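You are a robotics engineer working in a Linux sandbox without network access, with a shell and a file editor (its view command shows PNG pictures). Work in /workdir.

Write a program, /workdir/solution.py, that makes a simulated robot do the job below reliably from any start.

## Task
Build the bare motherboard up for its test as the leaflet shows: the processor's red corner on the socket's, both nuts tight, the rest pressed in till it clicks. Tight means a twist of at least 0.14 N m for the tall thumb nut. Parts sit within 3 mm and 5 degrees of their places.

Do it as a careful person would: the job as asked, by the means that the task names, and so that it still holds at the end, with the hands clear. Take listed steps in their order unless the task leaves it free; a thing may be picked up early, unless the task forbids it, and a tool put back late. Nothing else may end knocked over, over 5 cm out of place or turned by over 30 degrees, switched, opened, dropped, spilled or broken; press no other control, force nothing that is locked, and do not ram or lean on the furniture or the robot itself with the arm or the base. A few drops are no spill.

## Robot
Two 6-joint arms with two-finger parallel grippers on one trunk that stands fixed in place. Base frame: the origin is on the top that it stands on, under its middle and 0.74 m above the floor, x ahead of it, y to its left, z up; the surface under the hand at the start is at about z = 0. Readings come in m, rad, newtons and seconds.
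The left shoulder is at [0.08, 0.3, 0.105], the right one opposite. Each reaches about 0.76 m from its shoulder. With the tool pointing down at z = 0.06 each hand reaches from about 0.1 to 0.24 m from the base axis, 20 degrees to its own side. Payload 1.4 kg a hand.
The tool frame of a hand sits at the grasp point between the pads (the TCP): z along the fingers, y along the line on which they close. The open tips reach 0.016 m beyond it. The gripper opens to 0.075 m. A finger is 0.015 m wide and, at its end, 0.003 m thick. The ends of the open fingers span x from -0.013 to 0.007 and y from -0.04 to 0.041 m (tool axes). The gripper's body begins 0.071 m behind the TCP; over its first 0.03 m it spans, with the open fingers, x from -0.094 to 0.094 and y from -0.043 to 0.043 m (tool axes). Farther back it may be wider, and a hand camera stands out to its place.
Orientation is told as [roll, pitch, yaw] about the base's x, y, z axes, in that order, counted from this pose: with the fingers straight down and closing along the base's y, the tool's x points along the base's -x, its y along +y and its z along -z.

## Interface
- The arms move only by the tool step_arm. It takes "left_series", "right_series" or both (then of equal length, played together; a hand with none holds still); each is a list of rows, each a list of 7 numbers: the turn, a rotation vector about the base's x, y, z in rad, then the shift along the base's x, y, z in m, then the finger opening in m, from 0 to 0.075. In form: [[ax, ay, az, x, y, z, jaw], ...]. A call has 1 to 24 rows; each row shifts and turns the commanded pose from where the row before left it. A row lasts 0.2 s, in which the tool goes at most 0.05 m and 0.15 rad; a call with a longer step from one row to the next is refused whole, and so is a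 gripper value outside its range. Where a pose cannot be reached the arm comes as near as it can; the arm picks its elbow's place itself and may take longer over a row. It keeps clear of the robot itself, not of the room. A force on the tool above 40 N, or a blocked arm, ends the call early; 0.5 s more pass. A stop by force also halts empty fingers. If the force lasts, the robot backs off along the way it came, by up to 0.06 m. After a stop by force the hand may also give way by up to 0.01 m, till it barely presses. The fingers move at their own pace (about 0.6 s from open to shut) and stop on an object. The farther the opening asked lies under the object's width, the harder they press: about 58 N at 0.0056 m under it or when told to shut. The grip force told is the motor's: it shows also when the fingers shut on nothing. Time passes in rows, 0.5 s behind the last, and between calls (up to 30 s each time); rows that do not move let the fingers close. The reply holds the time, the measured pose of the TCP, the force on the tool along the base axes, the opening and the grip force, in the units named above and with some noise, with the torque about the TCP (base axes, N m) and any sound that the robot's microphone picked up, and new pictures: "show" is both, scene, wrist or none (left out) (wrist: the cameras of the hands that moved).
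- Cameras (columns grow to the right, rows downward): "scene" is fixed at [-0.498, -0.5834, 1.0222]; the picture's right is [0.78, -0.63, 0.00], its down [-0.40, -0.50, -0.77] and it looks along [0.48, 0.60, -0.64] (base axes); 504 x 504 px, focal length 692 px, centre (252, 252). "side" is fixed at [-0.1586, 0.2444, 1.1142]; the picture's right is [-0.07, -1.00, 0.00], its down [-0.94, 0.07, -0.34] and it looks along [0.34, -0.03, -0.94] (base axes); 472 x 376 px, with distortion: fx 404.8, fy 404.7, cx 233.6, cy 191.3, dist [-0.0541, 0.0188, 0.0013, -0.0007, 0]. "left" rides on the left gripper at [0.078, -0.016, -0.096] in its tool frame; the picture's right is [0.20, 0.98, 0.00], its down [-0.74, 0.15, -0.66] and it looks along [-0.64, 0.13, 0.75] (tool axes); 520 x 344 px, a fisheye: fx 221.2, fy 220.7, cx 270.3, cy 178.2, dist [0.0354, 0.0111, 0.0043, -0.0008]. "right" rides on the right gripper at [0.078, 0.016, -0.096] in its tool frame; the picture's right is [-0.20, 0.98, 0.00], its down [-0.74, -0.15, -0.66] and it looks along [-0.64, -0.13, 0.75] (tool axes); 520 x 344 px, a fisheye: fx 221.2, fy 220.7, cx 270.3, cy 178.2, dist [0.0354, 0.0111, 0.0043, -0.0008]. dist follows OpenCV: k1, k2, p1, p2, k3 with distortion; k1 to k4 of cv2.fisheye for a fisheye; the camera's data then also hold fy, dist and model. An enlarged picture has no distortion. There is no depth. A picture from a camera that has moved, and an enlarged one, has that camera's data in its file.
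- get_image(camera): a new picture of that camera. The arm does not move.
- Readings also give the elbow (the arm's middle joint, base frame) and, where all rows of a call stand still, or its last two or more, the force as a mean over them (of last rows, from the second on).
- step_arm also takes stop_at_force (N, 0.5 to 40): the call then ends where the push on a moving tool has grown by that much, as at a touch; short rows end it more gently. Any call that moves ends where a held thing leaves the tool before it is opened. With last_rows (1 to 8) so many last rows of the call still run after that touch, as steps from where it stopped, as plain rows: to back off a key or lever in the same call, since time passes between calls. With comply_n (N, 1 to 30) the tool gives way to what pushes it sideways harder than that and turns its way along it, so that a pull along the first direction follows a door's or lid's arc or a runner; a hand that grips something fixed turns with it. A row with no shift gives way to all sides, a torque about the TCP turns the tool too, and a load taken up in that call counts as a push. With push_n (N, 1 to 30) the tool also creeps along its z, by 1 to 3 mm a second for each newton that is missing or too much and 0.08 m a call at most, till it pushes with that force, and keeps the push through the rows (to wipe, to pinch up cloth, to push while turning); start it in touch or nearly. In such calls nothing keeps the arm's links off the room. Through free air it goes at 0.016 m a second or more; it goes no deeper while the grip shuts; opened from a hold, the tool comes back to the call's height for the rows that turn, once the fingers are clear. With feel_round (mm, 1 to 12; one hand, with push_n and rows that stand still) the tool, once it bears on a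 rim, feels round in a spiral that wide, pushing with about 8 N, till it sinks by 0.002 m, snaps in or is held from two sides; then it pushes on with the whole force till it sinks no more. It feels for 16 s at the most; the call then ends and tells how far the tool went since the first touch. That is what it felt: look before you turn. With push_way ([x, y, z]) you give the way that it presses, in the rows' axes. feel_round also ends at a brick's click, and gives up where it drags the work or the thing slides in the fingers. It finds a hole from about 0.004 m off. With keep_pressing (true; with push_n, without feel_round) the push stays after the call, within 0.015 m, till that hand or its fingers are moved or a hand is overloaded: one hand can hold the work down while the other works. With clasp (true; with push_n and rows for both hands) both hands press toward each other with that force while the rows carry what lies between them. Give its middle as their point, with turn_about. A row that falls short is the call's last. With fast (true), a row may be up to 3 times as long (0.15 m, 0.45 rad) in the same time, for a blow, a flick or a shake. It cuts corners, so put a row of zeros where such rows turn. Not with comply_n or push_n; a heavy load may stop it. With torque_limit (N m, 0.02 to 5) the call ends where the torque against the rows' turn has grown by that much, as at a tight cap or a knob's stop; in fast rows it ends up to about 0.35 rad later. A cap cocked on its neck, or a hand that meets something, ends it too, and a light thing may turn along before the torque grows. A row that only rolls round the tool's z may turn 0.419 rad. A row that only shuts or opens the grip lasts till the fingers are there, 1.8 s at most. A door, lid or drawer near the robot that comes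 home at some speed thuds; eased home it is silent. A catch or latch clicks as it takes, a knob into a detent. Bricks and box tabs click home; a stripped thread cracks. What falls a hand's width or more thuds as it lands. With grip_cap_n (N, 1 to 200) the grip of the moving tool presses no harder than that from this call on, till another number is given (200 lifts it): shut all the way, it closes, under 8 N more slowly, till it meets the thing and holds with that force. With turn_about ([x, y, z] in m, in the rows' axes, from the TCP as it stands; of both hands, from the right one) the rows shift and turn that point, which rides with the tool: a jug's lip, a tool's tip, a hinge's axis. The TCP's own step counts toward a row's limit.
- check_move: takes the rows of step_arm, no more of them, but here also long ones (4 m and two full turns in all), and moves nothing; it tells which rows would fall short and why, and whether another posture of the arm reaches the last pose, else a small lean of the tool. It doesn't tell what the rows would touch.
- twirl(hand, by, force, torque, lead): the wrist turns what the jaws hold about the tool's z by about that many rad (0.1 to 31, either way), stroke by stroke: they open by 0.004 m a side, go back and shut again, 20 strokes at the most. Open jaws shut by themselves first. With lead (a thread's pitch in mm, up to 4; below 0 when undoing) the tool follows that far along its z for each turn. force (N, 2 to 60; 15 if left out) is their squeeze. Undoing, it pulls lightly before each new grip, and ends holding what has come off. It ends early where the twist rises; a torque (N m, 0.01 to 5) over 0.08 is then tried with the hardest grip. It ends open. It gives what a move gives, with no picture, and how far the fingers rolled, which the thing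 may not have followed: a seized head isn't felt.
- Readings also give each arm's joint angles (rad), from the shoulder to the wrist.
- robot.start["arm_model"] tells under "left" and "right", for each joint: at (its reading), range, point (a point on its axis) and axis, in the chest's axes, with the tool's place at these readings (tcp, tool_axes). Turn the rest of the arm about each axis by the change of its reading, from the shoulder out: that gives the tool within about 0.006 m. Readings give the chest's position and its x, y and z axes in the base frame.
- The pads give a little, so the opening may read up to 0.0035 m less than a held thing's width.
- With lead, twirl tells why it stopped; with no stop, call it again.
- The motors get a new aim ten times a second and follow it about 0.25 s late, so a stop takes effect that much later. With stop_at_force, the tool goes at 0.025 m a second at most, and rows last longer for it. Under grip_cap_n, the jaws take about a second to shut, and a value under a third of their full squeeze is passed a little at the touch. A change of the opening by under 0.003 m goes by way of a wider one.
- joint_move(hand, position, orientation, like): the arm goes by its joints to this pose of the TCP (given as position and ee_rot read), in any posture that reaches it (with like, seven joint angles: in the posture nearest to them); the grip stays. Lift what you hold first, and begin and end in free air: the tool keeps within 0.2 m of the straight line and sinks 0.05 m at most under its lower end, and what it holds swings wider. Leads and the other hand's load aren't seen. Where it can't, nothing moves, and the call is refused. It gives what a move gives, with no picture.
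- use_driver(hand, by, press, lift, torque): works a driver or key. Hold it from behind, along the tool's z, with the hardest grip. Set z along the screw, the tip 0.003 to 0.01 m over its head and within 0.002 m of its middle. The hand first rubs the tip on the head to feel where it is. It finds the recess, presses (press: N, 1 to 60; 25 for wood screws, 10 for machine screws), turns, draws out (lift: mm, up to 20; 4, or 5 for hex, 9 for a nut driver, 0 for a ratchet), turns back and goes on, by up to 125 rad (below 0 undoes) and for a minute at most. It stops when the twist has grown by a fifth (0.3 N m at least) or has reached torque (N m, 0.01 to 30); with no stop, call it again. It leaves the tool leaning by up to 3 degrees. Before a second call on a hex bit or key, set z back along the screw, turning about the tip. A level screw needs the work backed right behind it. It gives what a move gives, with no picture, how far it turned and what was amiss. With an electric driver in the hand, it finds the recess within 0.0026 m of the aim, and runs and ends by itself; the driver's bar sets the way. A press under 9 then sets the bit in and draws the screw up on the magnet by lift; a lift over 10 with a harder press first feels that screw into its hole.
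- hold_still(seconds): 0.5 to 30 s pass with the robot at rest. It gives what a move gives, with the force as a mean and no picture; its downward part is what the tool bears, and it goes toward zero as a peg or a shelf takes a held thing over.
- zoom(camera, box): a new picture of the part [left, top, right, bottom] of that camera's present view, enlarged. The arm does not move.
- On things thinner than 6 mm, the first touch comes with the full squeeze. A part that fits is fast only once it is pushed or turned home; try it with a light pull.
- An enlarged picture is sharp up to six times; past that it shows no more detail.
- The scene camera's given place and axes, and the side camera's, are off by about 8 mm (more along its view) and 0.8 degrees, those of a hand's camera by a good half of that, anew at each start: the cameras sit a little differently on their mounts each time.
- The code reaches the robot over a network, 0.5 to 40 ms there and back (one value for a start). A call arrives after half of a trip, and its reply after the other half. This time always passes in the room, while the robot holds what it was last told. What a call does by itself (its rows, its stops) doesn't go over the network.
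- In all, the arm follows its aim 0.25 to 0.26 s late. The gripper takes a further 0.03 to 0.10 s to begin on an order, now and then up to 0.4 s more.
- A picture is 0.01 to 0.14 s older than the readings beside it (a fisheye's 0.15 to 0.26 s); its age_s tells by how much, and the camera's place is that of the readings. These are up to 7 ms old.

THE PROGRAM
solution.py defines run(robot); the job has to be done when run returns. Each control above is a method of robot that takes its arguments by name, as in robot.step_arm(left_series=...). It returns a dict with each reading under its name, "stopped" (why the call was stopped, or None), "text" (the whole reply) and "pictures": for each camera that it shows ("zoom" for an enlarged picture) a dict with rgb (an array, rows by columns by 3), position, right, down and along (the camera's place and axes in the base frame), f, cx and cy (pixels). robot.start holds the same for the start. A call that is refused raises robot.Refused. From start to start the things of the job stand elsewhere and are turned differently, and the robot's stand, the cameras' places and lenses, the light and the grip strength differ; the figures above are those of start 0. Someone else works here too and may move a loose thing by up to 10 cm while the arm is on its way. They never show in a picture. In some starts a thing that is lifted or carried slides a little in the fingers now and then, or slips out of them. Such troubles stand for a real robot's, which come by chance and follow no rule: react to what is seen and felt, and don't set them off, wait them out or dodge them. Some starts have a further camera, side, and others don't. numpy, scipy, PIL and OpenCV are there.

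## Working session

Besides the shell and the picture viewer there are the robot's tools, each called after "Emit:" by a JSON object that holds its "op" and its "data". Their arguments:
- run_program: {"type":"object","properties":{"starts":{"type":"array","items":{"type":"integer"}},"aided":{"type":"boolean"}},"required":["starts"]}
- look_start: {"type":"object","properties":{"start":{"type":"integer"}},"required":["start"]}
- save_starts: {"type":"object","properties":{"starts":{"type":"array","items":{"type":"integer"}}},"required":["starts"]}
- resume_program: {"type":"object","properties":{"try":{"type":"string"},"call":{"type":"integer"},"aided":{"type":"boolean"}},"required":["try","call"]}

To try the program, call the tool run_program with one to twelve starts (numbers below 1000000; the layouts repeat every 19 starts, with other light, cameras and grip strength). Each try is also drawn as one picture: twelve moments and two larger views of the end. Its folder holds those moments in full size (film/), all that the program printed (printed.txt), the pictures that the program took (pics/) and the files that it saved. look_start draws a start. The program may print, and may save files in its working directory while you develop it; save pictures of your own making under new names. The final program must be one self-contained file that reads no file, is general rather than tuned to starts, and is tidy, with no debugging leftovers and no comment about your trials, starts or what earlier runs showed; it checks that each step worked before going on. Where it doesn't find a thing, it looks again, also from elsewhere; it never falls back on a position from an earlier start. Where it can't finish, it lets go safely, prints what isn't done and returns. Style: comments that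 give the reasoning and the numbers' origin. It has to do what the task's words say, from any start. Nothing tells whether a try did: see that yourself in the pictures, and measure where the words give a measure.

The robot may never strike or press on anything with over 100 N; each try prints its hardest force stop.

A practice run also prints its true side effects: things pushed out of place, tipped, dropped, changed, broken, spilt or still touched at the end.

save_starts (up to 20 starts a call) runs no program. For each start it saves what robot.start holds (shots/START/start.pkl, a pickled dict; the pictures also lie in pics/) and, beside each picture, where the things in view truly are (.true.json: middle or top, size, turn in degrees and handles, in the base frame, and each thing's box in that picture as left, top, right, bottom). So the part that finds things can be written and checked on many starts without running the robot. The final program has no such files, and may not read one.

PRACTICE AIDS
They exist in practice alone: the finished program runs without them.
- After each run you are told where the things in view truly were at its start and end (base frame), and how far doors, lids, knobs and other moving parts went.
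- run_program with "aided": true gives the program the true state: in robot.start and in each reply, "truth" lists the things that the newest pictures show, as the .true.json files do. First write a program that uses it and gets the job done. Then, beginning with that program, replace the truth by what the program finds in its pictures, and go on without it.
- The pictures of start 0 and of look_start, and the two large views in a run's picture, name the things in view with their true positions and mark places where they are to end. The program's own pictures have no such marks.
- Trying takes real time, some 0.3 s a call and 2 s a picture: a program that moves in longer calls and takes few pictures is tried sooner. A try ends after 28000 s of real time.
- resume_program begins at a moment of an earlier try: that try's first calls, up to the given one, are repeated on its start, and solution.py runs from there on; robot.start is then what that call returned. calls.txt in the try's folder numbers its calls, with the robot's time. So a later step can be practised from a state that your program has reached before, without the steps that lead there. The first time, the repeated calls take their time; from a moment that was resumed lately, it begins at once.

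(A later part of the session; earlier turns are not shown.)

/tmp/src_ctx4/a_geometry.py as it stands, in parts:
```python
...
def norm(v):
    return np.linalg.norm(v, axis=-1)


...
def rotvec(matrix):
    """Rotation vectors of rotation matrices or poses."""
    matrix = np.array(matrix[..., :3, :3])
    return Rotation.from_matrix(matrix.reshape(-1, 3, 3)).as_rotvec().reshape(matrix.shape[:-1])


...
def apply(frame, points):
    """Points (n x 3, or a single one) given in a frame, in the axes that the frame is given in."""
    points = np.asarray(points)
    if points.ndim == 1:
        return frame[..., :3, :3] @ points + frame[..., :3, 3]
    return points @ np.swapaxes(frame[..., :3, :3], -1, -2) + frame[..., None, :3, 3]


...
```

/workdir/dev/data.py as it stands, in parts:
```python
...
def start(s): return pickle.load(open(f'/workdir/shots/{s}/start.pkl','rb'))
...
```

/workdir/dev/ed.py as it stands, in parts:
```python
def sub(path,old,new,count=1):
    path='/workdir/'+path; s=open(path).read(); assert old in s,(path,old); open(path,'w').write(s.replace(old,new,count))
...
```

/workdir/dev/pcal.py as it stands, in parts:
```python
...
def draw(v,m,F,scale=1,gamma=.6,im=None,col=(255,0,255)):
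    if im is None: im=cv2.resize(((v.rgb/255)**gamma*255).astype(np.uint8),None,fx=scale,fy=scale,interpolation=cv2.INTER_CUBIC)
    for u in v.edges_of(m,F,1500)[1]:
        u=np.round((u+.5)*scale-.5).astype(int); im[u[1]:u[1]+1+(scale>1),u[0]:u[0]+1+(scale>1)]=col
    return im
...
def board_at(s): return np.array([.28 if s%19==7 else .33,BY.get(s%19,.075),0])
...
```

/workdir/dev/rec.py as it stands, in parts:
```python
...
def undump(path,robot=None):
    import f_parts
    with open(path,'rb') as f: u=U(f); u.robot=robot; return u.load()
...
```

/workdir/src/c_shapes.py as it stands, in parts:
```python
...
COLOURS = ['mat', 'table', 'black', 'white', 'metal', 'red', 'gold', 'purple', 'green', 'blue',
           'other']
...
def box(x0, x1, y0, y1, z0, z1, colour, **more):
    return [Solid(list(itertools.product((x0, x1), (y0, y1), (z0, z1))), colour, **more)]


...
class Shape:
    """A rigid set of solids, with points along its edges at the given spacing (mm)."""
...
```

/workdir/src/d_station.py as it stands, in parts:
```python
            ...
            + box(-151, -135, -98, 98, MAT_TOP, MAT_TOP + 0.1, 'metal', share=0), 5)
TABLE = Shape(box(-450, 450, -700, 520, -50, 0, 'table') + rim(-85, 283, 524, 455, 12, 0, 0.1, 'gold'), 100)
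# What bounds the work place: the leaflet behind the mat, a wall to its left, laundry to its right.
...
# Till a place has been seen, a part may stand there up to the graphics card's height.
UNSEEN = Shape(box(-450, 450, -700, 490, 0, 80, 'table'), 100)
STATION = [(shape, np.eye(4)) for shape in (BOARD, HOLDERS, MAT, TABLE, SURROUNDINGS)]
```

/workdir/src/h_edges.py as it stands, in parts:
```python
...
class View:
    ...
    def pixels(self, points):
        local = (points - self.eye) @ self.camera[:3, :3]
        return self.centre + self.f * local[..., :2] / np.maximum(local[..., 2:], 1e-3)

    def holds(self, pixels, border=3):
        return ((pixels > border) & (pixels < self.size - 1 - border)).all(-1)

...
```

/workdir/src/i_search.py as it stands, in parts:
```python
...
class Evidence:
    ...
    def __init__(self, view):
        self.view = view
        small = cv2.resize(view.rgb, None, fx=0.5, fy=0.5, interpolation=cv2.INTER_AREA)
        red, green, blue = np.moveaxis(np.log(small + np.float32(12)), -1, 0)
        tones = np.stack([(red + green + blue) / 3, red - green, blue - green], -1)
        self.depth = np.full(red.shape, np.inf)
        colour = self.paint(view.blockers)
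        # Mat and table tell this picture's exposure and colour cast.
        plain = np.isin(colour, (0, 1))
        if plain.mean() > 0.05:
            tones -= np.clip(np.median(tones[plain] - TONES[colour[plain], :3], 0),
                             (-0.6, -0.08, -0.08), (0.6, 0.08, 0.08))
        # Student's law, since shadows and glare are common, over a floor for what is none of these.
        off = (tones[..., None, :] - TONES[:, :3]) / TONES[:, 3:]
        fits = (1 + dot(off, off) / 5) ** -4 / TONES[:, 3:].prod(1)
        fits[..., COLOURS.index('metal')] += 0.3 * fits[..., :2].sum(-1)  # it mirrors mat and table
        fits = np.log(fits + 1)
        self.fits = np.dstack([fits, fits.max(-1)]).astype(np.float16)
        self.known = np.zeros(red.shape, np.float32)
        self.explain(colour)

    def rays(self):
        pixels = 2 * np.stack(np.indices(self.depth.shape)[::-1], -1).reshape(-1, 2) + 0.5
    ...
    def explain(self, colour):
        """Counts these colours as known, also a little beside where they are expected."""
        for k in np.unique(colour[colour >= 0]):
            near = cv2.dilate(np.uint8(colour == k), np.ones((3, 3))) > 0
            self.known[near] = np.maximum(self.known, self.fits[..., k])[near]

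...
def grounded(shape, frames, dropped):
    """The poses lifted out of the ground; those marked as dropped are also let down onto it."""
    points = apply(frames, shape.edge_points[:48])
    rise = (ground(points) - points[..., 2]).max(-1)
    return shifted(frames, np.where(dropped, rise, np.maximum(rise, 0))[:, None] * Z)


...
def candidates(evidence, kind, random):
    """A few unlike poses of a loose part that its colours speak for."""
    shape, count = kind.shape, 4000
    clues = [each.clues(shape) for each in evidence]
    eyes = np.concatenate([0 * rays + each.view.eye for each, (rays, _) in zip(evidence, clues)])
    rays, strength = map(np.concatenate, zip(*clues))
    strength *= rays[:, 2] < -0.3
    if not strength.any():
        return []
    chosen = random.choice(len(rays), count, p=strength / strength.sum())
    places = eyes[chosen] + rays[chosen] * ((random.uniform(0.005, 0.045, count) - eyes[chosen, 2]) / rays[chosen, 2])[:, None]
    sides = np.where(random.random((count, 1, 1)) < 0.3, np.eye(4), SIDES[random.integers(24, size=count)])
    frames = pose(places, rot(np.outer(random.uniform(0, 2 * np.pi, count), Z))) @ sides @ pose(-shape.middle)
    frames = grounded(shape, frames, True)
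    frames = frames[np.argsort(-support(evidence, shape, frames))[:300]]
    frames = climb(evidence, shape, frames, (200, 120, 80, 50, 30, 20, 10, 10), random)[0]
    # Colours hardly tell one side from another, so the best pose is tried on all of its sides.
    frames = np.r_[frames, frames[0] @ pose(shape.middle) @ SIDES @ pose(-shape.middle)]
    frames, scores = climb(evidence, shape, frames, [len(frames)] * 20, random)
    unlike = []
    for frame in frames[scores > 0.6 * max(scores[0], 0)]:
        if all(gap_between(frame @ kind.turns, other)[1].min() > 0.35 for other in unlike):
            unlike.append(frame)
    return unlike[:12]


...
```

```bash
cd /workdir; cat dev/rec.py dev/fake.py dev/tfind.py dev/tf.sh dev/mkviews.py dev/data.py dev/ed.py dev/mv.py dev/exp3.py; sed -n 1,30p dev/pcal.py; cat dev/tposes.py; cat /tmp/t3.py
```

```text
"""dev harness: logging robot wrapper + checkpoints"""
import sys,os,pickle,time,glob,traceback; sys.path.insert(0,'/workdir/src'); sys.path.insert(0,'/workdir/dev')
import numpy as np, cv2
np.set_printoptions(precision=1,suppress=True,linewidth=170)
SKIP=('time_s','left_','right_','chest ','left joints allow','right joints allow','truth','stops so far')
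class Rec:
    def __init__(s,robot): s._r=robot; s.start=robot.start; s.Refused=robot.Refused; s.n=0; s.f=open('log.txt','w',buffering=1); s.t=0; s.last=robot.start; s.nv=0; s.t0=time.time(); os.makedirs('v',exist_ok=True); s.all=open('replies.pkl','wb')
    def __getattr__(s,name):
        fn=getattr(s._r,name)
        def call(**kw):
            try: r=fn(**kw)
            except s.Refused as e: s.log('REFUSED',name,e); raise
            s.n+=1
            if 'time_s' in r: s.t=r['time_s']; s.last=r
            if 'truth' in r and r['truth']: s.truth=r['truth']
            pickle.dump((name,kw,{k:v for k,v in r.items() if k!='pictures'}),s.all); s.all.flush()
            extra=[l for l in (r.get('text') or '').split('\n') if l and not l.startswith(SKIP)] if name not in('zoom','get_image') else []
            if extra or r.get('stopped'): s.log('  >',name,{k:v for k,v in kw.items() if 'series' not in k},' | '.join(extra))
            return r
        return call
    def log(s,*a,view=None,thing=None):
        if view is not None:
            s.nv+=1; a=a+('v%d'%s.nv,)
            im=((view.rgb/255)**.7*255).astype(np.uint8)
            if thing is not None:
                for u in view.edges_of(thing[0],thing[1],400)[1]:
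                    u=np.round(u).astype(int); im[u[1]:u[1]+2,u[0]:u[0]+2]=(255,0,255)
            cv2.imwrite('v/%d.jpg'%s.nv,im[...,::-1],[1,90]); dump((view,thing),'v/%d.pkl'%s.nv)
        print('#%d t%.0f c%.0f'%(s.n,s.t,time.process_time()),*[round(float(x),2) if isinstance(x,(float,np.floating)) else ([round(float(y),2) for y in x] if isinstance(x,list) and x and isinstance(x[0],float) else x) for x in a],file=s.f)
def _named():
    m=sys.modules.get('f_parts'); d={}
    for k,v in vars(m).items():
        if type(v).__name__ in('Shape','Kind') and k.isupper():
            d[k]=v
            if type(v).__name__=='Kind': d[k+'.shape']=v.shape
    return d
class P(pickle.Pickler):
    def persistent_id(s,o):
        if isinstance(o,Rec): return 'robot'
        if getattr(o,'__func__',None) is Rec.log: return 'log'
        if type(o).__name__=='View': return ('view',dict(rgb=o.rgb,f=o.f,cx=o.centre[0]+.5,cy=o.centre[1]+.5),o.camera,o.doubt,o.blockers)
        if id(o) in s.ids: return s.ids[id(o)]
        if type(o).__name__=='Shape' and len(o.solids)==4 and abs(o.corners[:,2].max()-.016)<1e-9: return ('fingers',round((o.solids[0].corners[0,1]*1e3+.16)*4)/2)
def dump(o,path):
    with open(path,'wb') as f: p=P(f); p.ids={id(v):k for k,v in _named().items()}; p.dump(o)
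class U(pickle.Unpickler):
    def persistent_load(s,k):
        if k=='robot': return s.robot
        if k=='log': return s.robot.log if s.robot else (lambda *a,**k:print(*a))
        if k[0]=='view': import h_edges; return h_edges.View(*k[1:])
        if k[0]=='fingers': return sys.modules['f_parts'].finger_shape(k[1])
        return _named()[k]
def undump(path,robot=None):
    import f_parts
    with open(path,'rb') as f: u=U(f); u.robot=robot; return u.load()
def rundir(a):
    x,y=a.split('_'); return (glob.glob('/workdir/runs/%03d_*start%s'%(int(x),y))+glob.glob('/workdir/runs/%03d_*start%s_*'%(int(x),y)))[0]
def replies(a):
    out=[]
    with open(rundir(a)+'/replies.pkl','rb') as f:
        while True:
            try: out.append(pickle.load(f))
            except EOFError: return out
def logged(a,pattern):
    import re
    d=rundir(a)
    for l in open(d+'/log.txt'):
        m=re.search(r' v(\d+)$',l)
        if m and re.search(pattern,l): yield (l,)+tuple(undump(d+'/v/%s.pkl'%m[1]))
"""kinematic stand-in for the robot, for offline tests of planning and control flow"""
from rec import *
import data
from a_geometry import *
from b_kinematics import read_pose
class Fake:
    class Refused(Exception): pass
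    def __init__(s,st):
        s.start=data.start(st); s.T={k:read_pose(s.start,k) for k in('left','right')}; s.op=dict(left=.075,right=.075); s.t=0; s.width=lambda side:0; s.sound=''; s.tw=0
    def reply(s):
        r=dict(time_s=s.t,stopped=None,text=s.sound,pictures={},truth=[dict(name='x')])
        for k,T in s.T.items():
            r.update({k+'_position':T[:3,3].tolist(),k+'_ee_rot':Rotation.from_matrix(T[:3,:3]@np.diag([-1.,1,-1])).as_euler('xyz').tolist(),k+'_opening':s.op[k],k+'_force':[0,0,0],k+'_torque':[0,0,s.tw],k+'_grasp_force':0,k+'_joint angles':[0]*7})
        return r
    def step_arm(s,**kw):
        for k in s.T:
            for row in kw.get(k+'_series',[]):
                if norm(row[:3])>.15 or norm(row[3:6])>.05: raise s.Refused('row too long %s'%row)
                s.T[k]=nudged(s.T[k],row[:6]); s.t+=.2
                if row[6]>0: s.op[k]=row[6]; setattr(s,k,row[6])
                else: s.op[k]=max(getattr(s,k)-.0058,0)
        s.t+=.5; return s.reply()
    def hold_still(s,seconds): s.t+=seconds+.5; return s.reply()
    def joint_move(s,**kw): return s.reply()
    def zoom(s,camera,box): return dict(pictures=dict(zoom=dict(rgb=np.zeros((520,520,3),np.uint8),f=260/np.tan(min(max(box[2]-box[0],box[3]-box[1])/442*1.1,1.2)),cx=260,cy=260+130)))
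import sys; sys.path.insert(0,'/workdir/dev')
from rec import *
from i_search import *
np.set_printoptions(precision=2,suppress=True,linewidth=170)
def err(K,F,T):
    c=[(norm(apply(F,K.shape.middle)-t['at'])/MM,gap_between(F@K.turns,G)[1].min()/DEG,q) for k,G,q,t in T if k is K]
    return min(c) if c else (-1,-1,-1)
if __name__=='__main__':
  ims=[]
  for st in map(int,sys.argv[1:]):
    V,close,T=undump('/workdir/dev/views%d.pkl'%st); t0=time.time(); E=[Evidence(v) for v in V]; t1=time.time(); rng=np.random.default_rng(0); out=[]
    left=[K for K in sorted(KINDS,key=lambda k:-looks(k.shape)[3].mean()) for _ in K.seats]
    def rep(K,F,q,tag=''):
        e=err(K,F,T); out.append('%s%s q%.2f o%.1f'%(tag,K.name[:4],q,best_fit.last[0][best_fit.last[1],1])+(' %.0fmm %.0f° r%.1f!!'%e if e[0]>4 or e[1]>16 else ''))
    for K in KINDS:
        for h in K.holders:
            F,D,q=best_fit(E,K.shape,pose(h,rot(np.outer(np.arange(4)*np.pi/2,Z))),spread(.02,.0007)); rep(K,F,q,'H')
            if q>.6:
                left.remove(K)
                for x in E: x.explain(x.paint([(K.shape,F)]))
    for K in left:
            F,D,q=best_fit(E,K.shape,candidates(E,K,rng),spread(.1,.002))
            if F is None: out.append(K.name+' NONE'); continue
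            rep(K,F,q)
            if err(K,F,T)[0]>15:
                from pcal import crop
                e=max(E,key=lambda e:e.weigh(K.shape,F[None])[0,0]); im=crop(e.view,K.shape,F,200,pad=60); cv2.putText(im,'%d %s %s'%(st,K.name[:4],(F[:3,3]*1e3).astype(int)),(0,12),0,.4,(255,0,0)); ims.append(im)
            for x in E: x.explain(x.paint([(K.shape,F)]))
    print(st,'%.0f %.0f'%(t1-t0,time.time()-t1),'; '.join(out))
  pickle.dump(ims,open('/tmp/ims%s.pkl'%sys.argv[1],'wb'))
cd /workdir; export OMP_NUM_THREADS=1; (python3 dev/tfind.py 0 1 2 3 5 6 7 > /tmp/o1 2>&1 &  python3 dev/tfind.py 8 10 11 12 13 17 >/tmp/o2 2>&1; wait)
python3 -c "
import pickle,numpy as np,cv2
ims=sum((pickle.load(open('/tmp/ims%d.pkl'%k,'rb')) for k in (0,8)),[])
if ims: ims+=[0*ims[0]]*(-len(ims)%7); cv2.imwrite('/tmp/m.png',np.vstack([np.hstack(ims[k:k+7]) for k in range(0,len(ims),7)])[...,::-1])"
"""re-calibrated survey views and true part poses of the run 009 layouts -> dev/survey.pkl"""
import sys; sys.path.insert(0,'/workdir/dev')
from replay import *
from tposes import NAMES
from cal_parts import hyps
from pcal import truth
np.set_printoptions(precision=1,suppress=True,linewidth=170)
C=undump('/workdir/dev/calchk.pkl'); errs=[]
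for run in ['9_%d'%s for s in (0,1,2,3,5,6,7,8,10,11,12,13)]+['8_17']:
    st=int(run[2:]); d=rundir(run); want={int(m[1]):m[2] for m in re.finditer(r'#(\d+) \S+ \S+ (survey|inspect [a-z ]+) .* v(\d+)',open(d+'/log.txt').read())}; cal={}
    for side in ('left','right'):
        o=C[run,side]['cal']; S=C[run,side]['S']; c=cal[side]=Calibration(o.linkage,o.eye); c.told_base=o.told_base
        allS=[(s['q'],s['came'],s['cam'],whitener(2*s['D']+spread(.0015,.00035))) for s in S]
        c.sights=allS[:8]; c.learn(); errs+=[step_between(c.tool(s['q'],s['came']),s['cam']@inv(c.eye)) for s in S[8:] if s['tag'] in('hold','seated','stroke','board')]
        c.sights=allS; c.learn()
    V=[]; close=[]
    for i,b,a,p in zooms(run):
        if i not in want: continue
        for x in b.arms: x.calibration=cal[x.side]; x.tool=x.calibration.tool(x.q,x.came)
        for t in b.things: t.pose=None
        cam=a.tool@a.calibration.eye; v=View(p,cam,a.calibration.camera_covariance(a.q,a.came)+spread(.0015,.00035),b.bodies(a)+hand_bodies(a.tool,a.opening)[:2]+a.bodies()[3:4])
        (V if want[i]=='survey' else close).append(v if want[i]=='survey' else (want[i][8:],v))
    T=[]
    for t in truth(st):
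        if t['name'] not in NAMES: continue
        K=NAMES[t['name']]; W=sorted([v for v in V if v.holds(v.pixels(t['at']),15) and not v.blocked(t['at'][None]+.003*Z)[0]],key=lambda v:norm(v.eye-t['at'])/v.f)[:3]; Rs,sd=hyps(t); c=[]
        for R in Rs:
            F,D,q=measure(W,K.shape,pose(t['at']-R@K.shape.middle,R),carried(spread(sd,.001),-R@K.shape.middle),10); c.append((q.mean() if len(q) else 0,F))
        q,F=max(c,key=lambda x:x[0]); T.append((K,F,q,t))
    dump((V,close,T),'/workdir/dev/views%d.pkl'%st)
print(np.percentile(np.abs(errs),[50,90,100],axis=0)*1e3)
import sys,pickle; sys.path.insert(0,'/workdir/src'); sys.path.insert(0,'/workdir/dev')
from b_kinematics import *
from mont import mont
np.set_printoptions(precision=4,suppress=True,linewidth=170)
def load(s,run='004'): return pickle.load(open(f'/workdir/runs/{run}_start{s}/log.pkl','rb'))
def start(s): return pickle.load(open(f'/workdir/shots/{s}/start.pkl','rb'))
def campose(p):
    R=np.array([p['right'],p['down'],p['along']]).T; u,_,v=np.linalg.svd(R)
    return pose(p['position'],u@v)
def sub(path,old,new,count=1):
    path='/workdir/'+path; s=open(path).read(); assert old in s,(path,old); open(path,'w').write(s.replace(old,new,count))
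def between(path,a,b,new):
    path='/workdir/'+path; s=open(path).read(); i=s.index(a); j=s.index(b,i) if b else len(s); open(path,'w').write(s[:i]+new+s[j:])
import sys; sys.path.insert(0,'/workdir/dev')
from mont import mont
# usage: mv.py cols scale run:n,n,n run:n-m
cols,scale=int(sys.argv[1]),float(sys.argv[2]); F=[]
import glob
for a in sys.argv[3:]:
    r,ns=a.split(':'); x,y=r.split('_'); d=glob.glob('/workdir/runs/%03d_*start%s'%(int(x),y))+glob.glob('/workdir/runs/%03d_*start%s_*'%(int(x),y))
    for n in ns.split(','):
        k=[int(i) for i in n.split('-')]; F+=['%s/v/%d.jpg'%(d[0],i) for i in range(k[0],k[-1]+1)]
mont(F,'/tmp/m.png',cols,scale)
from exp2 import *
def run(robot):
    robot=Rec(robot); b,th,goal=undump('/workdir/runs/011_start8/ck_166_tight.pkl',robot); a=b.arms[0]
    for x in b.arms: x.note(robot.start)
    robot.start=dict(robot.start,pictures={x.side:x.lens for x in b.arms})
    R=b.arms[1]
    for rows in ([[0,0,0,0,0,-.1,.05],[0,0,0,-.25,0,0,.05],[0,0,0,.25,0,0,.05]],[[0,0,0,0,0,-.01,.05]]):
        r=robot.check_move(right_series=rows); b.log({k:v for k,v in r.items() if k!='truth'})
    up=pose((0,0,(37-8+16)*MM),np.diag([-1.,1,-1]))
    yaws=np.arange(0,6.28,.05); q,room=a.calibration.posture(goal@turned(np.outer(yaws,Z))@up); mid=yaws[np.argmin(np.abs(q[:,5]))]
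    yaws=(mid+np.arange(-1.75,1.76,.125))[::-1]; rise=-.0005
    def tools(r): return shifted(goal,r*Z)@turned(np.outer(yaws,Z))@up
    for cap,n,d in ((200,10,.006),(200,10,.006),(200,12,.01),(200,20,.01),(200,30,.02),(200,30,.04)):
        a.settle(tools(rise+.004)[8],within=(1.2*MM,)*3,angle=.02)
        a.settle(tools(rise)[8],within=(1.2*MM,)*3,angle=.02); a.set_jaw(0,grip_cap_n=cap); out=[]; T0=tools(rise)[8]; A0=a.aim; R0=a.read
        for k in range(0,n):
            a.play([nudged(A0,[0,0,-d*k,0,0,0])]); t=a.twist; b.call('hold_still',seconds=1); out.append((t*1e3,a.twist*1e3,step_between(a.aim,a.read)[2]*1e3,step_between(R0,a.read)[2]*1e3,a.opening*1e4))
        a.glide(a.tool); a.set_jaw(.026); v=a.view(th.points(.012),th)
        b.log('final',cap,'\n',np.array(out).T.round(),tr(b,'tall thumb nut')[0],view=v)
    a.glide(backed(a.tool)); 
    th.pose=shifted(goal,-.0037*Z)
    for k in range(2):
        q,c=a.viewpoint(th.points(.01),.13,[v.eye],[th]); a.travel(q); v=a.view(th.points(.012),th); b.log('look',view=v)
    a.travel(Arm.RESTING)
from data import *
from h_edges import *
import json,glob
class Par(dict):
    def __call__(s,n,v): return s.setdefault(n,float(v))
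def draw(v,m,F,scale=1,gamma=.6,im=None,col=(255,0,255)):
    if im is None: im=cv2.resize(((v.rgb/255)**gamma*255).astype(np.uint8),None,fx=scale,fy=scale,interpolation=cv2.INTER_CUBIC)
    for u in v.edges_of(m,F,1500)[1]:
        u=np.round((u+.5)*scale-.5).astype(int); im[u[1]:u[1]+1+(scale>1),u[0]:u[0]+1+(scale>1)]=col
    return im
def crop(v,m,F,size=400,gamma=.6,pad=12,over=True):
    uv=v.pixels(apply(F,m.corners)); c=(uv.min(0)+uv.max(0))/2; h=min((uv.max(0)-uv.min(0)).max()/2+pad,330); s=size/(2*h)
    A=np.array([[s,0,-(c[0]-h)*s],[0,s,-(c[1]-h)*s]]); im=cv2.warpAffine(((v.rgb/255)**gamma*255).astype(np.uint8),A,(size,size),flags=cv2.INTER_CUBIC)
    if over:
      for u in v.edges_of(m,F,500)[1]:
        u=np.round(u*s+A[:,2]-.5).astype(int)
        if u.min()>=0: im[u[1]:u[1]+2,u[0]:u[0]+2]=(255,0,255)
    return im
def bary(m):
    out=np.zeros((len(m.edge_points),len(m.corners))); o=0
    for k,s in enumerate(m.solids):
        ii=np.flatnonzero(m.edge_solids==k); d=s.corners[None]-m.edge_points[ii,None]; t=dot(d,m.edge_ways[ii,None]); off=norm(d-t[...,None]*m.edge_ways[ii,None])
        a=np.where(t<0,off,9).argmin(1); b=np.where(t>0,off,9).argmin(1); r=np.arange(len(ii)); f=-t[r,a]/(t[r,b]-t[r,a])
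        out[ii,o+a]=1-f; out[ii,o+b]=f; o+=len(s.corners)
    return out
def pcal(make,p,items,spacing=.6,rounds=(12,8,6,4,4,3,3),prior=2.,most=700,doubt=None,minq=.3):
    """items: [view, frame, (args)]; frames are refitted"""
    doubt=spread(.02,.002) if doubt is None else doubt
    keys=sorted({tuple(it[2:]) for it in items}); [make(p,*k) for k in keys]; names=list(p); p0=np.array([p[n] for n in names]); F0=[it[1] for it in items]
    for R in rounds:
"""rough true poses of all parts for each layout, for offline planner tests"""
from data import *
from f_parts import *
from pcal import truth,board_at
NAMES={'test processor':PROCESSOR,'socket frame':FRAME,'heat sink cooler':COOLER,'tall thumb nut':NUT,'clip-on fan':FAN,'silver memory stick':MEMORY,'square heat sink':SQUARE_SINK,'long heat sink':LONG_SINK,'boot stick':BOOT_STICK,'start button plug':BUTTON,'buzzer':BUZZER,'graphics card':GRAPHICS_CARD,'network card':NETWORK_CARD}
if __name__=='__main__':
    import json,glob
    for s in (1,3,8,12,16):
        for f in sorted(glob.glob(f'/workdir/shots/{s}/pics/*scene.true.json')):
            for t in json.load(open(f))['things']:
                if 'card' in t['name'] or t.get('tilt',0)>5: print(s,t)
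import sys,os; sys.path.insert(0,'/workdir/dev'); os.makedirs('/tmp/f_start%s'%sys.argv[1],exist_ok=True); os.chdir('/tmp/f_start%s'%sys.argv[1])
import exp2,exp1,m_handle,j_arm,h_edges
from fake import *
fe=lambda view,shape,guess,doubt,*a,**k:(guess,doubt*.01,.9)
for m in (exp1,exp2,m_handle,j_arm,h_edges): m.fit_edges=fe
exp2.run(Fake(int(sys.argv[1])))
```

View /workdir/start0/pics/000_scene.png

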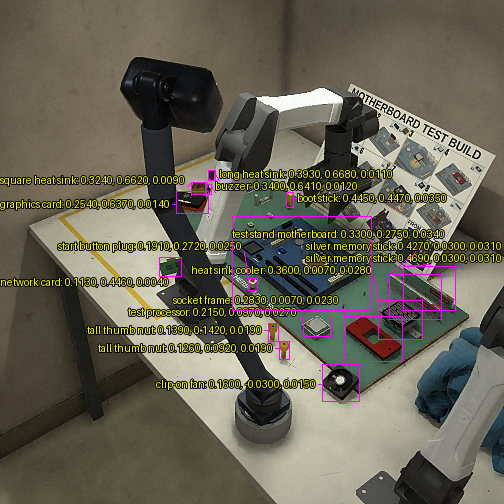

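```bash
cd /workdir; export OMP_NUM_THREADS=1; cat > /tmp/e.py <<'E'
import sys; sys.path.insert(0,'/workdir/dev')
from ed import *
sub('src/d_station.py',"TABLE = Shape(box(-450, 450, -700, 520, -50, 0, 'table')","TABLE = Shape(box(-360, 380, -630, 520, -50, 0, 'table')")
sub('src/d_station.py',"UNSEEN = Shape(box(-450, 450, -700, 490, 0, 80, 'table'), 100)","UNSEEN = Shape(box(-330, 300, -480, 485, 0, 80, 'table'), 100)")
sub('src/i_search.py',"        self.explain(colour)\n\n    def rays","        self.explain(colour % len(COLOURS))  # beyond the table, all is 'other'\n\n    def rays")
sub('src/i_search.py',"""    frames = grounded(shape, frames, True)
""","""    frames = grounded(shape, frames, True)[(np.abs(places - UNSEEN.middle) < UNSEEN.half).all(1)]
""")
sub('src/j_arm.py',"from h_edges import *","from i_search import *")
E
python3 /tmp/e.py; bash dev/tf.sh; cat /tmp/o1 /tmp/o2 | python3 -c "
import sys
for l in sys.stdin:
    p=l.strip().split('; '); print(p[0][:9],[x for x in p if '!!' in x and not (x.startswith('H') and ' q0.' in x and float(x.split(' q')[1][:4])<.6) or 'NONE' in x], 'lowq',[x for x in p if '!!' not in x and ' q' in x and float(x.split(' q')[1][:4])<.68])"
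```

```text
0 2 7 Hpr ['fan q0.93 o2.4 1mm 179° r0.9!!', 'squa q0.85 o1.8 4mm 177° r0.8!!'] lowq []
1 2 6 Hpr ['squa q0.87 o2.5 1mm 178° r0.9!!', 'star q0.58 o0.8 144mm 104° r0.8!!', 'buzz q0.43 o1.4 591mm 86° r0.9!!'] lowq []
2 2 7 Hpr ['squa q0.87 o1.8 2mm 178° r0.7!!', 'buzz q0.80 o0.6 390mm 101° r0.9!!'] lowq []
3 2 7 Hpr ['fan q0.92 o2.0 3mm 179° r0.8!!'] lowq []
5 2 8 Hpr ['fan q0.92 o1.8 2mm 179° r0.9!!', 'squa q0.85 o1.6 1mm 178° r0.9!!', 'star q0.42 o0.8 342mm 80° r0.9!!'] lowq []
6 2 7 Hpr ['fan q0.91 o2.6 2mm 180° r0.9!!', 'star q0.67 o1.5 259mm 98° r0.8!!'] lowq ['long q0.60 o0.9']
7 2 6 Hpr ['fan q0.89 o1.4 1mm 178° r0.9!!', 'squa q0.84 o2.2 1mm 177° r0.8!!'] lowq []
8 2 7 Hpr ['star q0.55 o0.8 417mm 180° r0.9!!', 'buzz q0.66 o0.4 673mm 109° r0.9!!'] lowq []
10 2 7 Hp ['fan q0.95 o2.3 2mm 180° r0.9!!'] lowq []
11 2 7 Hp ['star q0.54 o0.2 759mm 131° r0.8!!'] lowq []
12 2 7 Hp ['fan q0.88 o2.3 4mm 178° r0.9!!', 'long q0.76 o1.2 8mm 1° r0.8!!', 'squa q0.71 o2.1 1mm 179° r0.8!!'] lowq []
13 2 6 Hp ['fan q0.89 o2.4 1mm 178° r0.8!!', 'squa q0.74 o1.8 2mm 171° r0.9!!'] lowq []
17 2 7 Hp ['fan q0.89 o2.4 1mm 180° r0.8!!', 'long q0.61 o1.2 6mm 57° r0.9!!', 'buzz q0.63 o0.8 252mm 56° r0.9!!'] lowq []
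```

View /tmp/m.png

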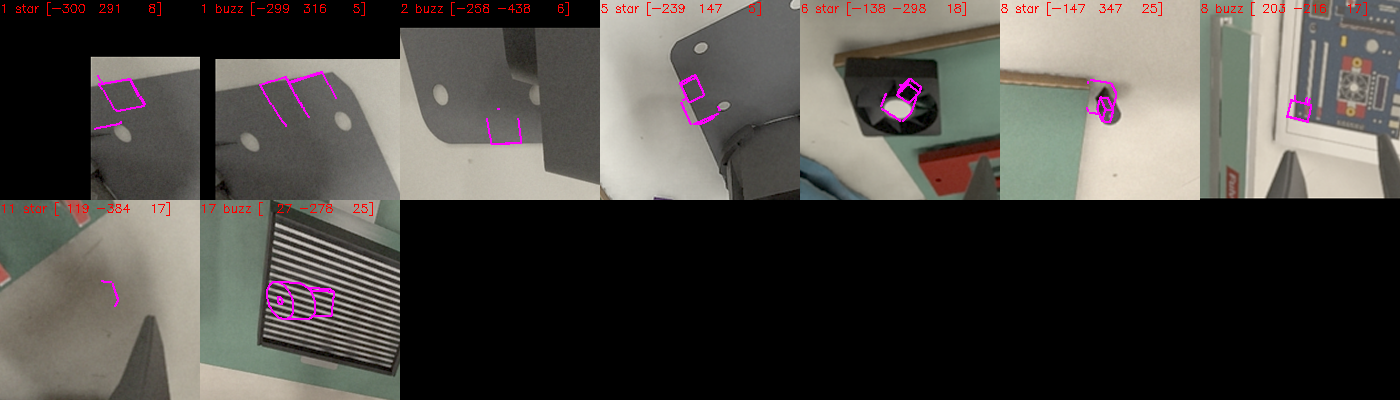

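```bash
cd /workdir; export OMP_NUM_THREADS=1; cat > /tmp/f.py <<'E'
import sys; sys.path.insert(0,'/workdir/dev')
from rec import *
from i_search import *
from pcal import draw
F2=Shape(FOOT.solids,3); M2=Shape(MAST.solids,4); S2=Shape(SURROUNDINGS.solids,5); T2=Shape(TABLE.solids,5)
ims=[]
for st in (1,2,5,8):
    V,close,T=undump('/workdir/dev/views%d.pkl'%st); c=[]
    for v in V:
        feet=[f for s,f in v.blockers if s is FOOT]; bl=v.blockers
        n=sum(v.holds(v.pixels(apply(f,FOOT.solids[2].corners))).sum() for f in feet); c.append(n)
    for k in np.argsort(c)[::-1][:2]:
        v=V[k]; bl=v.blockers; v.blockers=[]; im=None
        for s,f in bl:
            if s is FOOT: im=draw(v,F2,f,im=im)
            if s is MAST: im=draw(v,M2,f,im=im,col=(0,0,255))
            if s is SURROUNDINGS: im=draw(v,S2,f,im=im,col=(255,0,0))
            if s is TABLE: im=draw(v,T2,f,im=im,col=(255,0,0))
        ims.append(cv2.resize(cv2.dilate(im,np.ones((1,1))),(470,470),interpolation=cv2.INTER_AREA))
cv2.imwrite('/tmp/m.png',np.vstack([np.hstack(ims[:4]),np.hstack(ims[4:])])[...,::-1])
E
python3 /tmp/f.py
```

```text
(no output)
```

View /tmp/m.png

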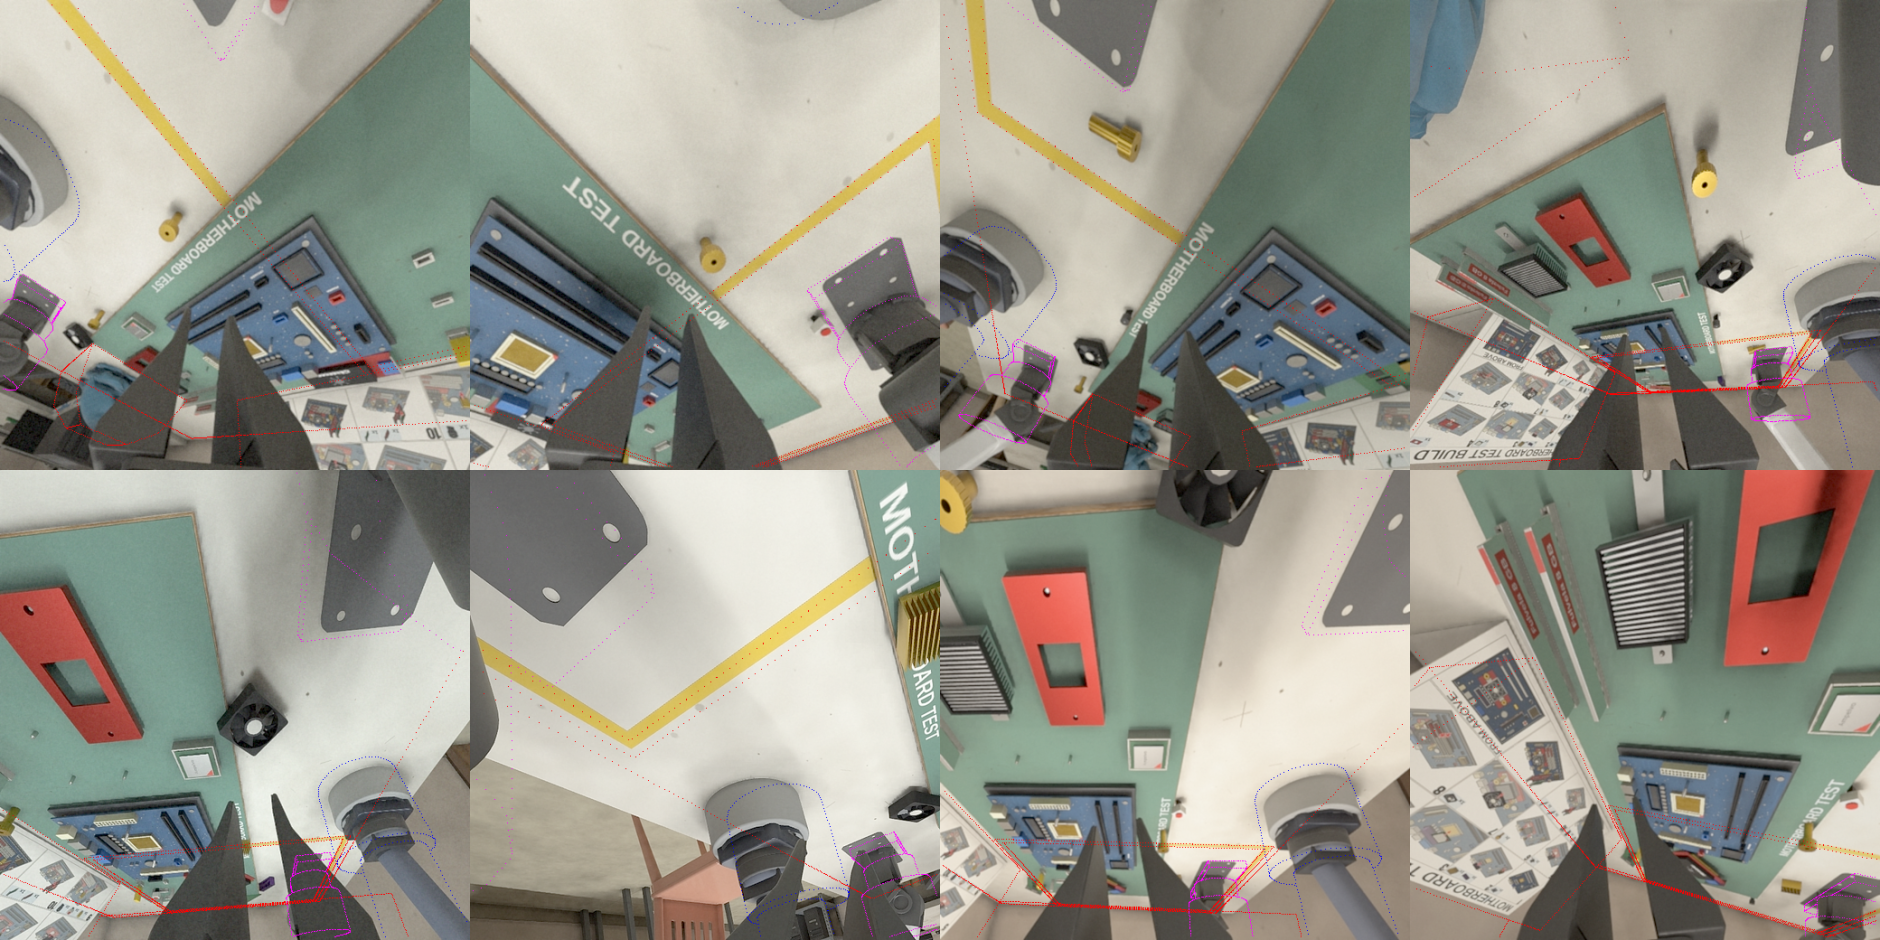

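```bash
cd /workdir; export OMP_NUM_THREADS=1; cat > /tmp/f.py <<'E'
import sys; sys.path.insert(0,'/workdir/dev')
from rec import *
from i_search import *
from pcal import draw,board_at
import data
ims=[]
for st in (1,2,5,8):
    V,close,T=undump('/workdir/dev/views%d.pkl'%st); c=[]
    feet=[f for s,f in V[0].blockers if s is FOOT]; am=data.start(st)['arm_model']
    print(st,[(f[:3,3]+board_at(st))*1e3 for f in feet],[rotvec(f)*1e3 for f in feet],[np.array(am[s]['point'][0])*1e3 for s in ('left','right')])
    for f in feet:
        # ortho picture of the table round the foot, 1 mm a pixel
        g=np.stack(np.meshgrid(np.arange(150,-150,-1),np.arange(100,-60,-1)),-1)[...,::-1]*MM
        P=np.dstack([g+f[:2,3],0*g[...,0]+.002])
        W=sorted(V,key=lambda v:-v.holds(v.pixels(P[60:140:5,50:250:5])).mean()*min(1,(v.f/norm(v.eye-f[:3,3])/800))**3)[:3]
        row=[]
        for v in W:
            im=cv2.remap(v.rgb,v.pixels(P).astype(np.float32),None,1); cv2.rectangle(im,(150-101,100-37),(150+101,100+37),(255,0,255)); row.append(im)
        ims.append(np.hstack(row))
cv2.imwrite('/tmp/m.png',np.hstack([np.vstack(ims[::2]),np.vstack(ims[1::2])])[...,::-1])
E
python3 /tmp/f.py
```

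```text
1 [array([ 68.6843, 299.108 , 104.6666]), array([  65.7534, -303.8652,  103.9206])] [array([  1.5741, -13.3337,  -5.1616]), array([ -3.9659, -13.9332,  -0.945 ])] [array([ 60. , 300. , -40.9]), array([  60. , -300. ,  -40.9])]
2 [array([ 52.9471, 302.7643, 105.4174]), array([  48.6936, -293.6998,  106.4059])] [array([  0.2073, -17.7688,  12.3861]), array([  7.3176, -15.7541,   3.4474])] [array([ 60. , 300. , -40.9]), array([  60. , -300. ,  -40.9])]
5 [array([ 45.3065, 299.0421, 106.0106]), array([  71.2468, -301.2281,  102.1522])] [array([ -0.0958, -14.8375,   0.265 ]), array([ -3.9088, -22.3009,  -9.6042])] [array([ 60. , 300. , -40.9]), array([  60. , -300. ,  -40.9])]
8 [array([ 46.644 , 295.9354, 105.4258]), array([  67.9418, -302.7792,  102.874 ])] [array([ -4.0814, -11.9115,  -5.255 ]), array([ -2.4858, -13.2598,   5.3884])] [array([ 60. , 300. , -40.9]), array([  60. , -300. ,  -40.9])]
```

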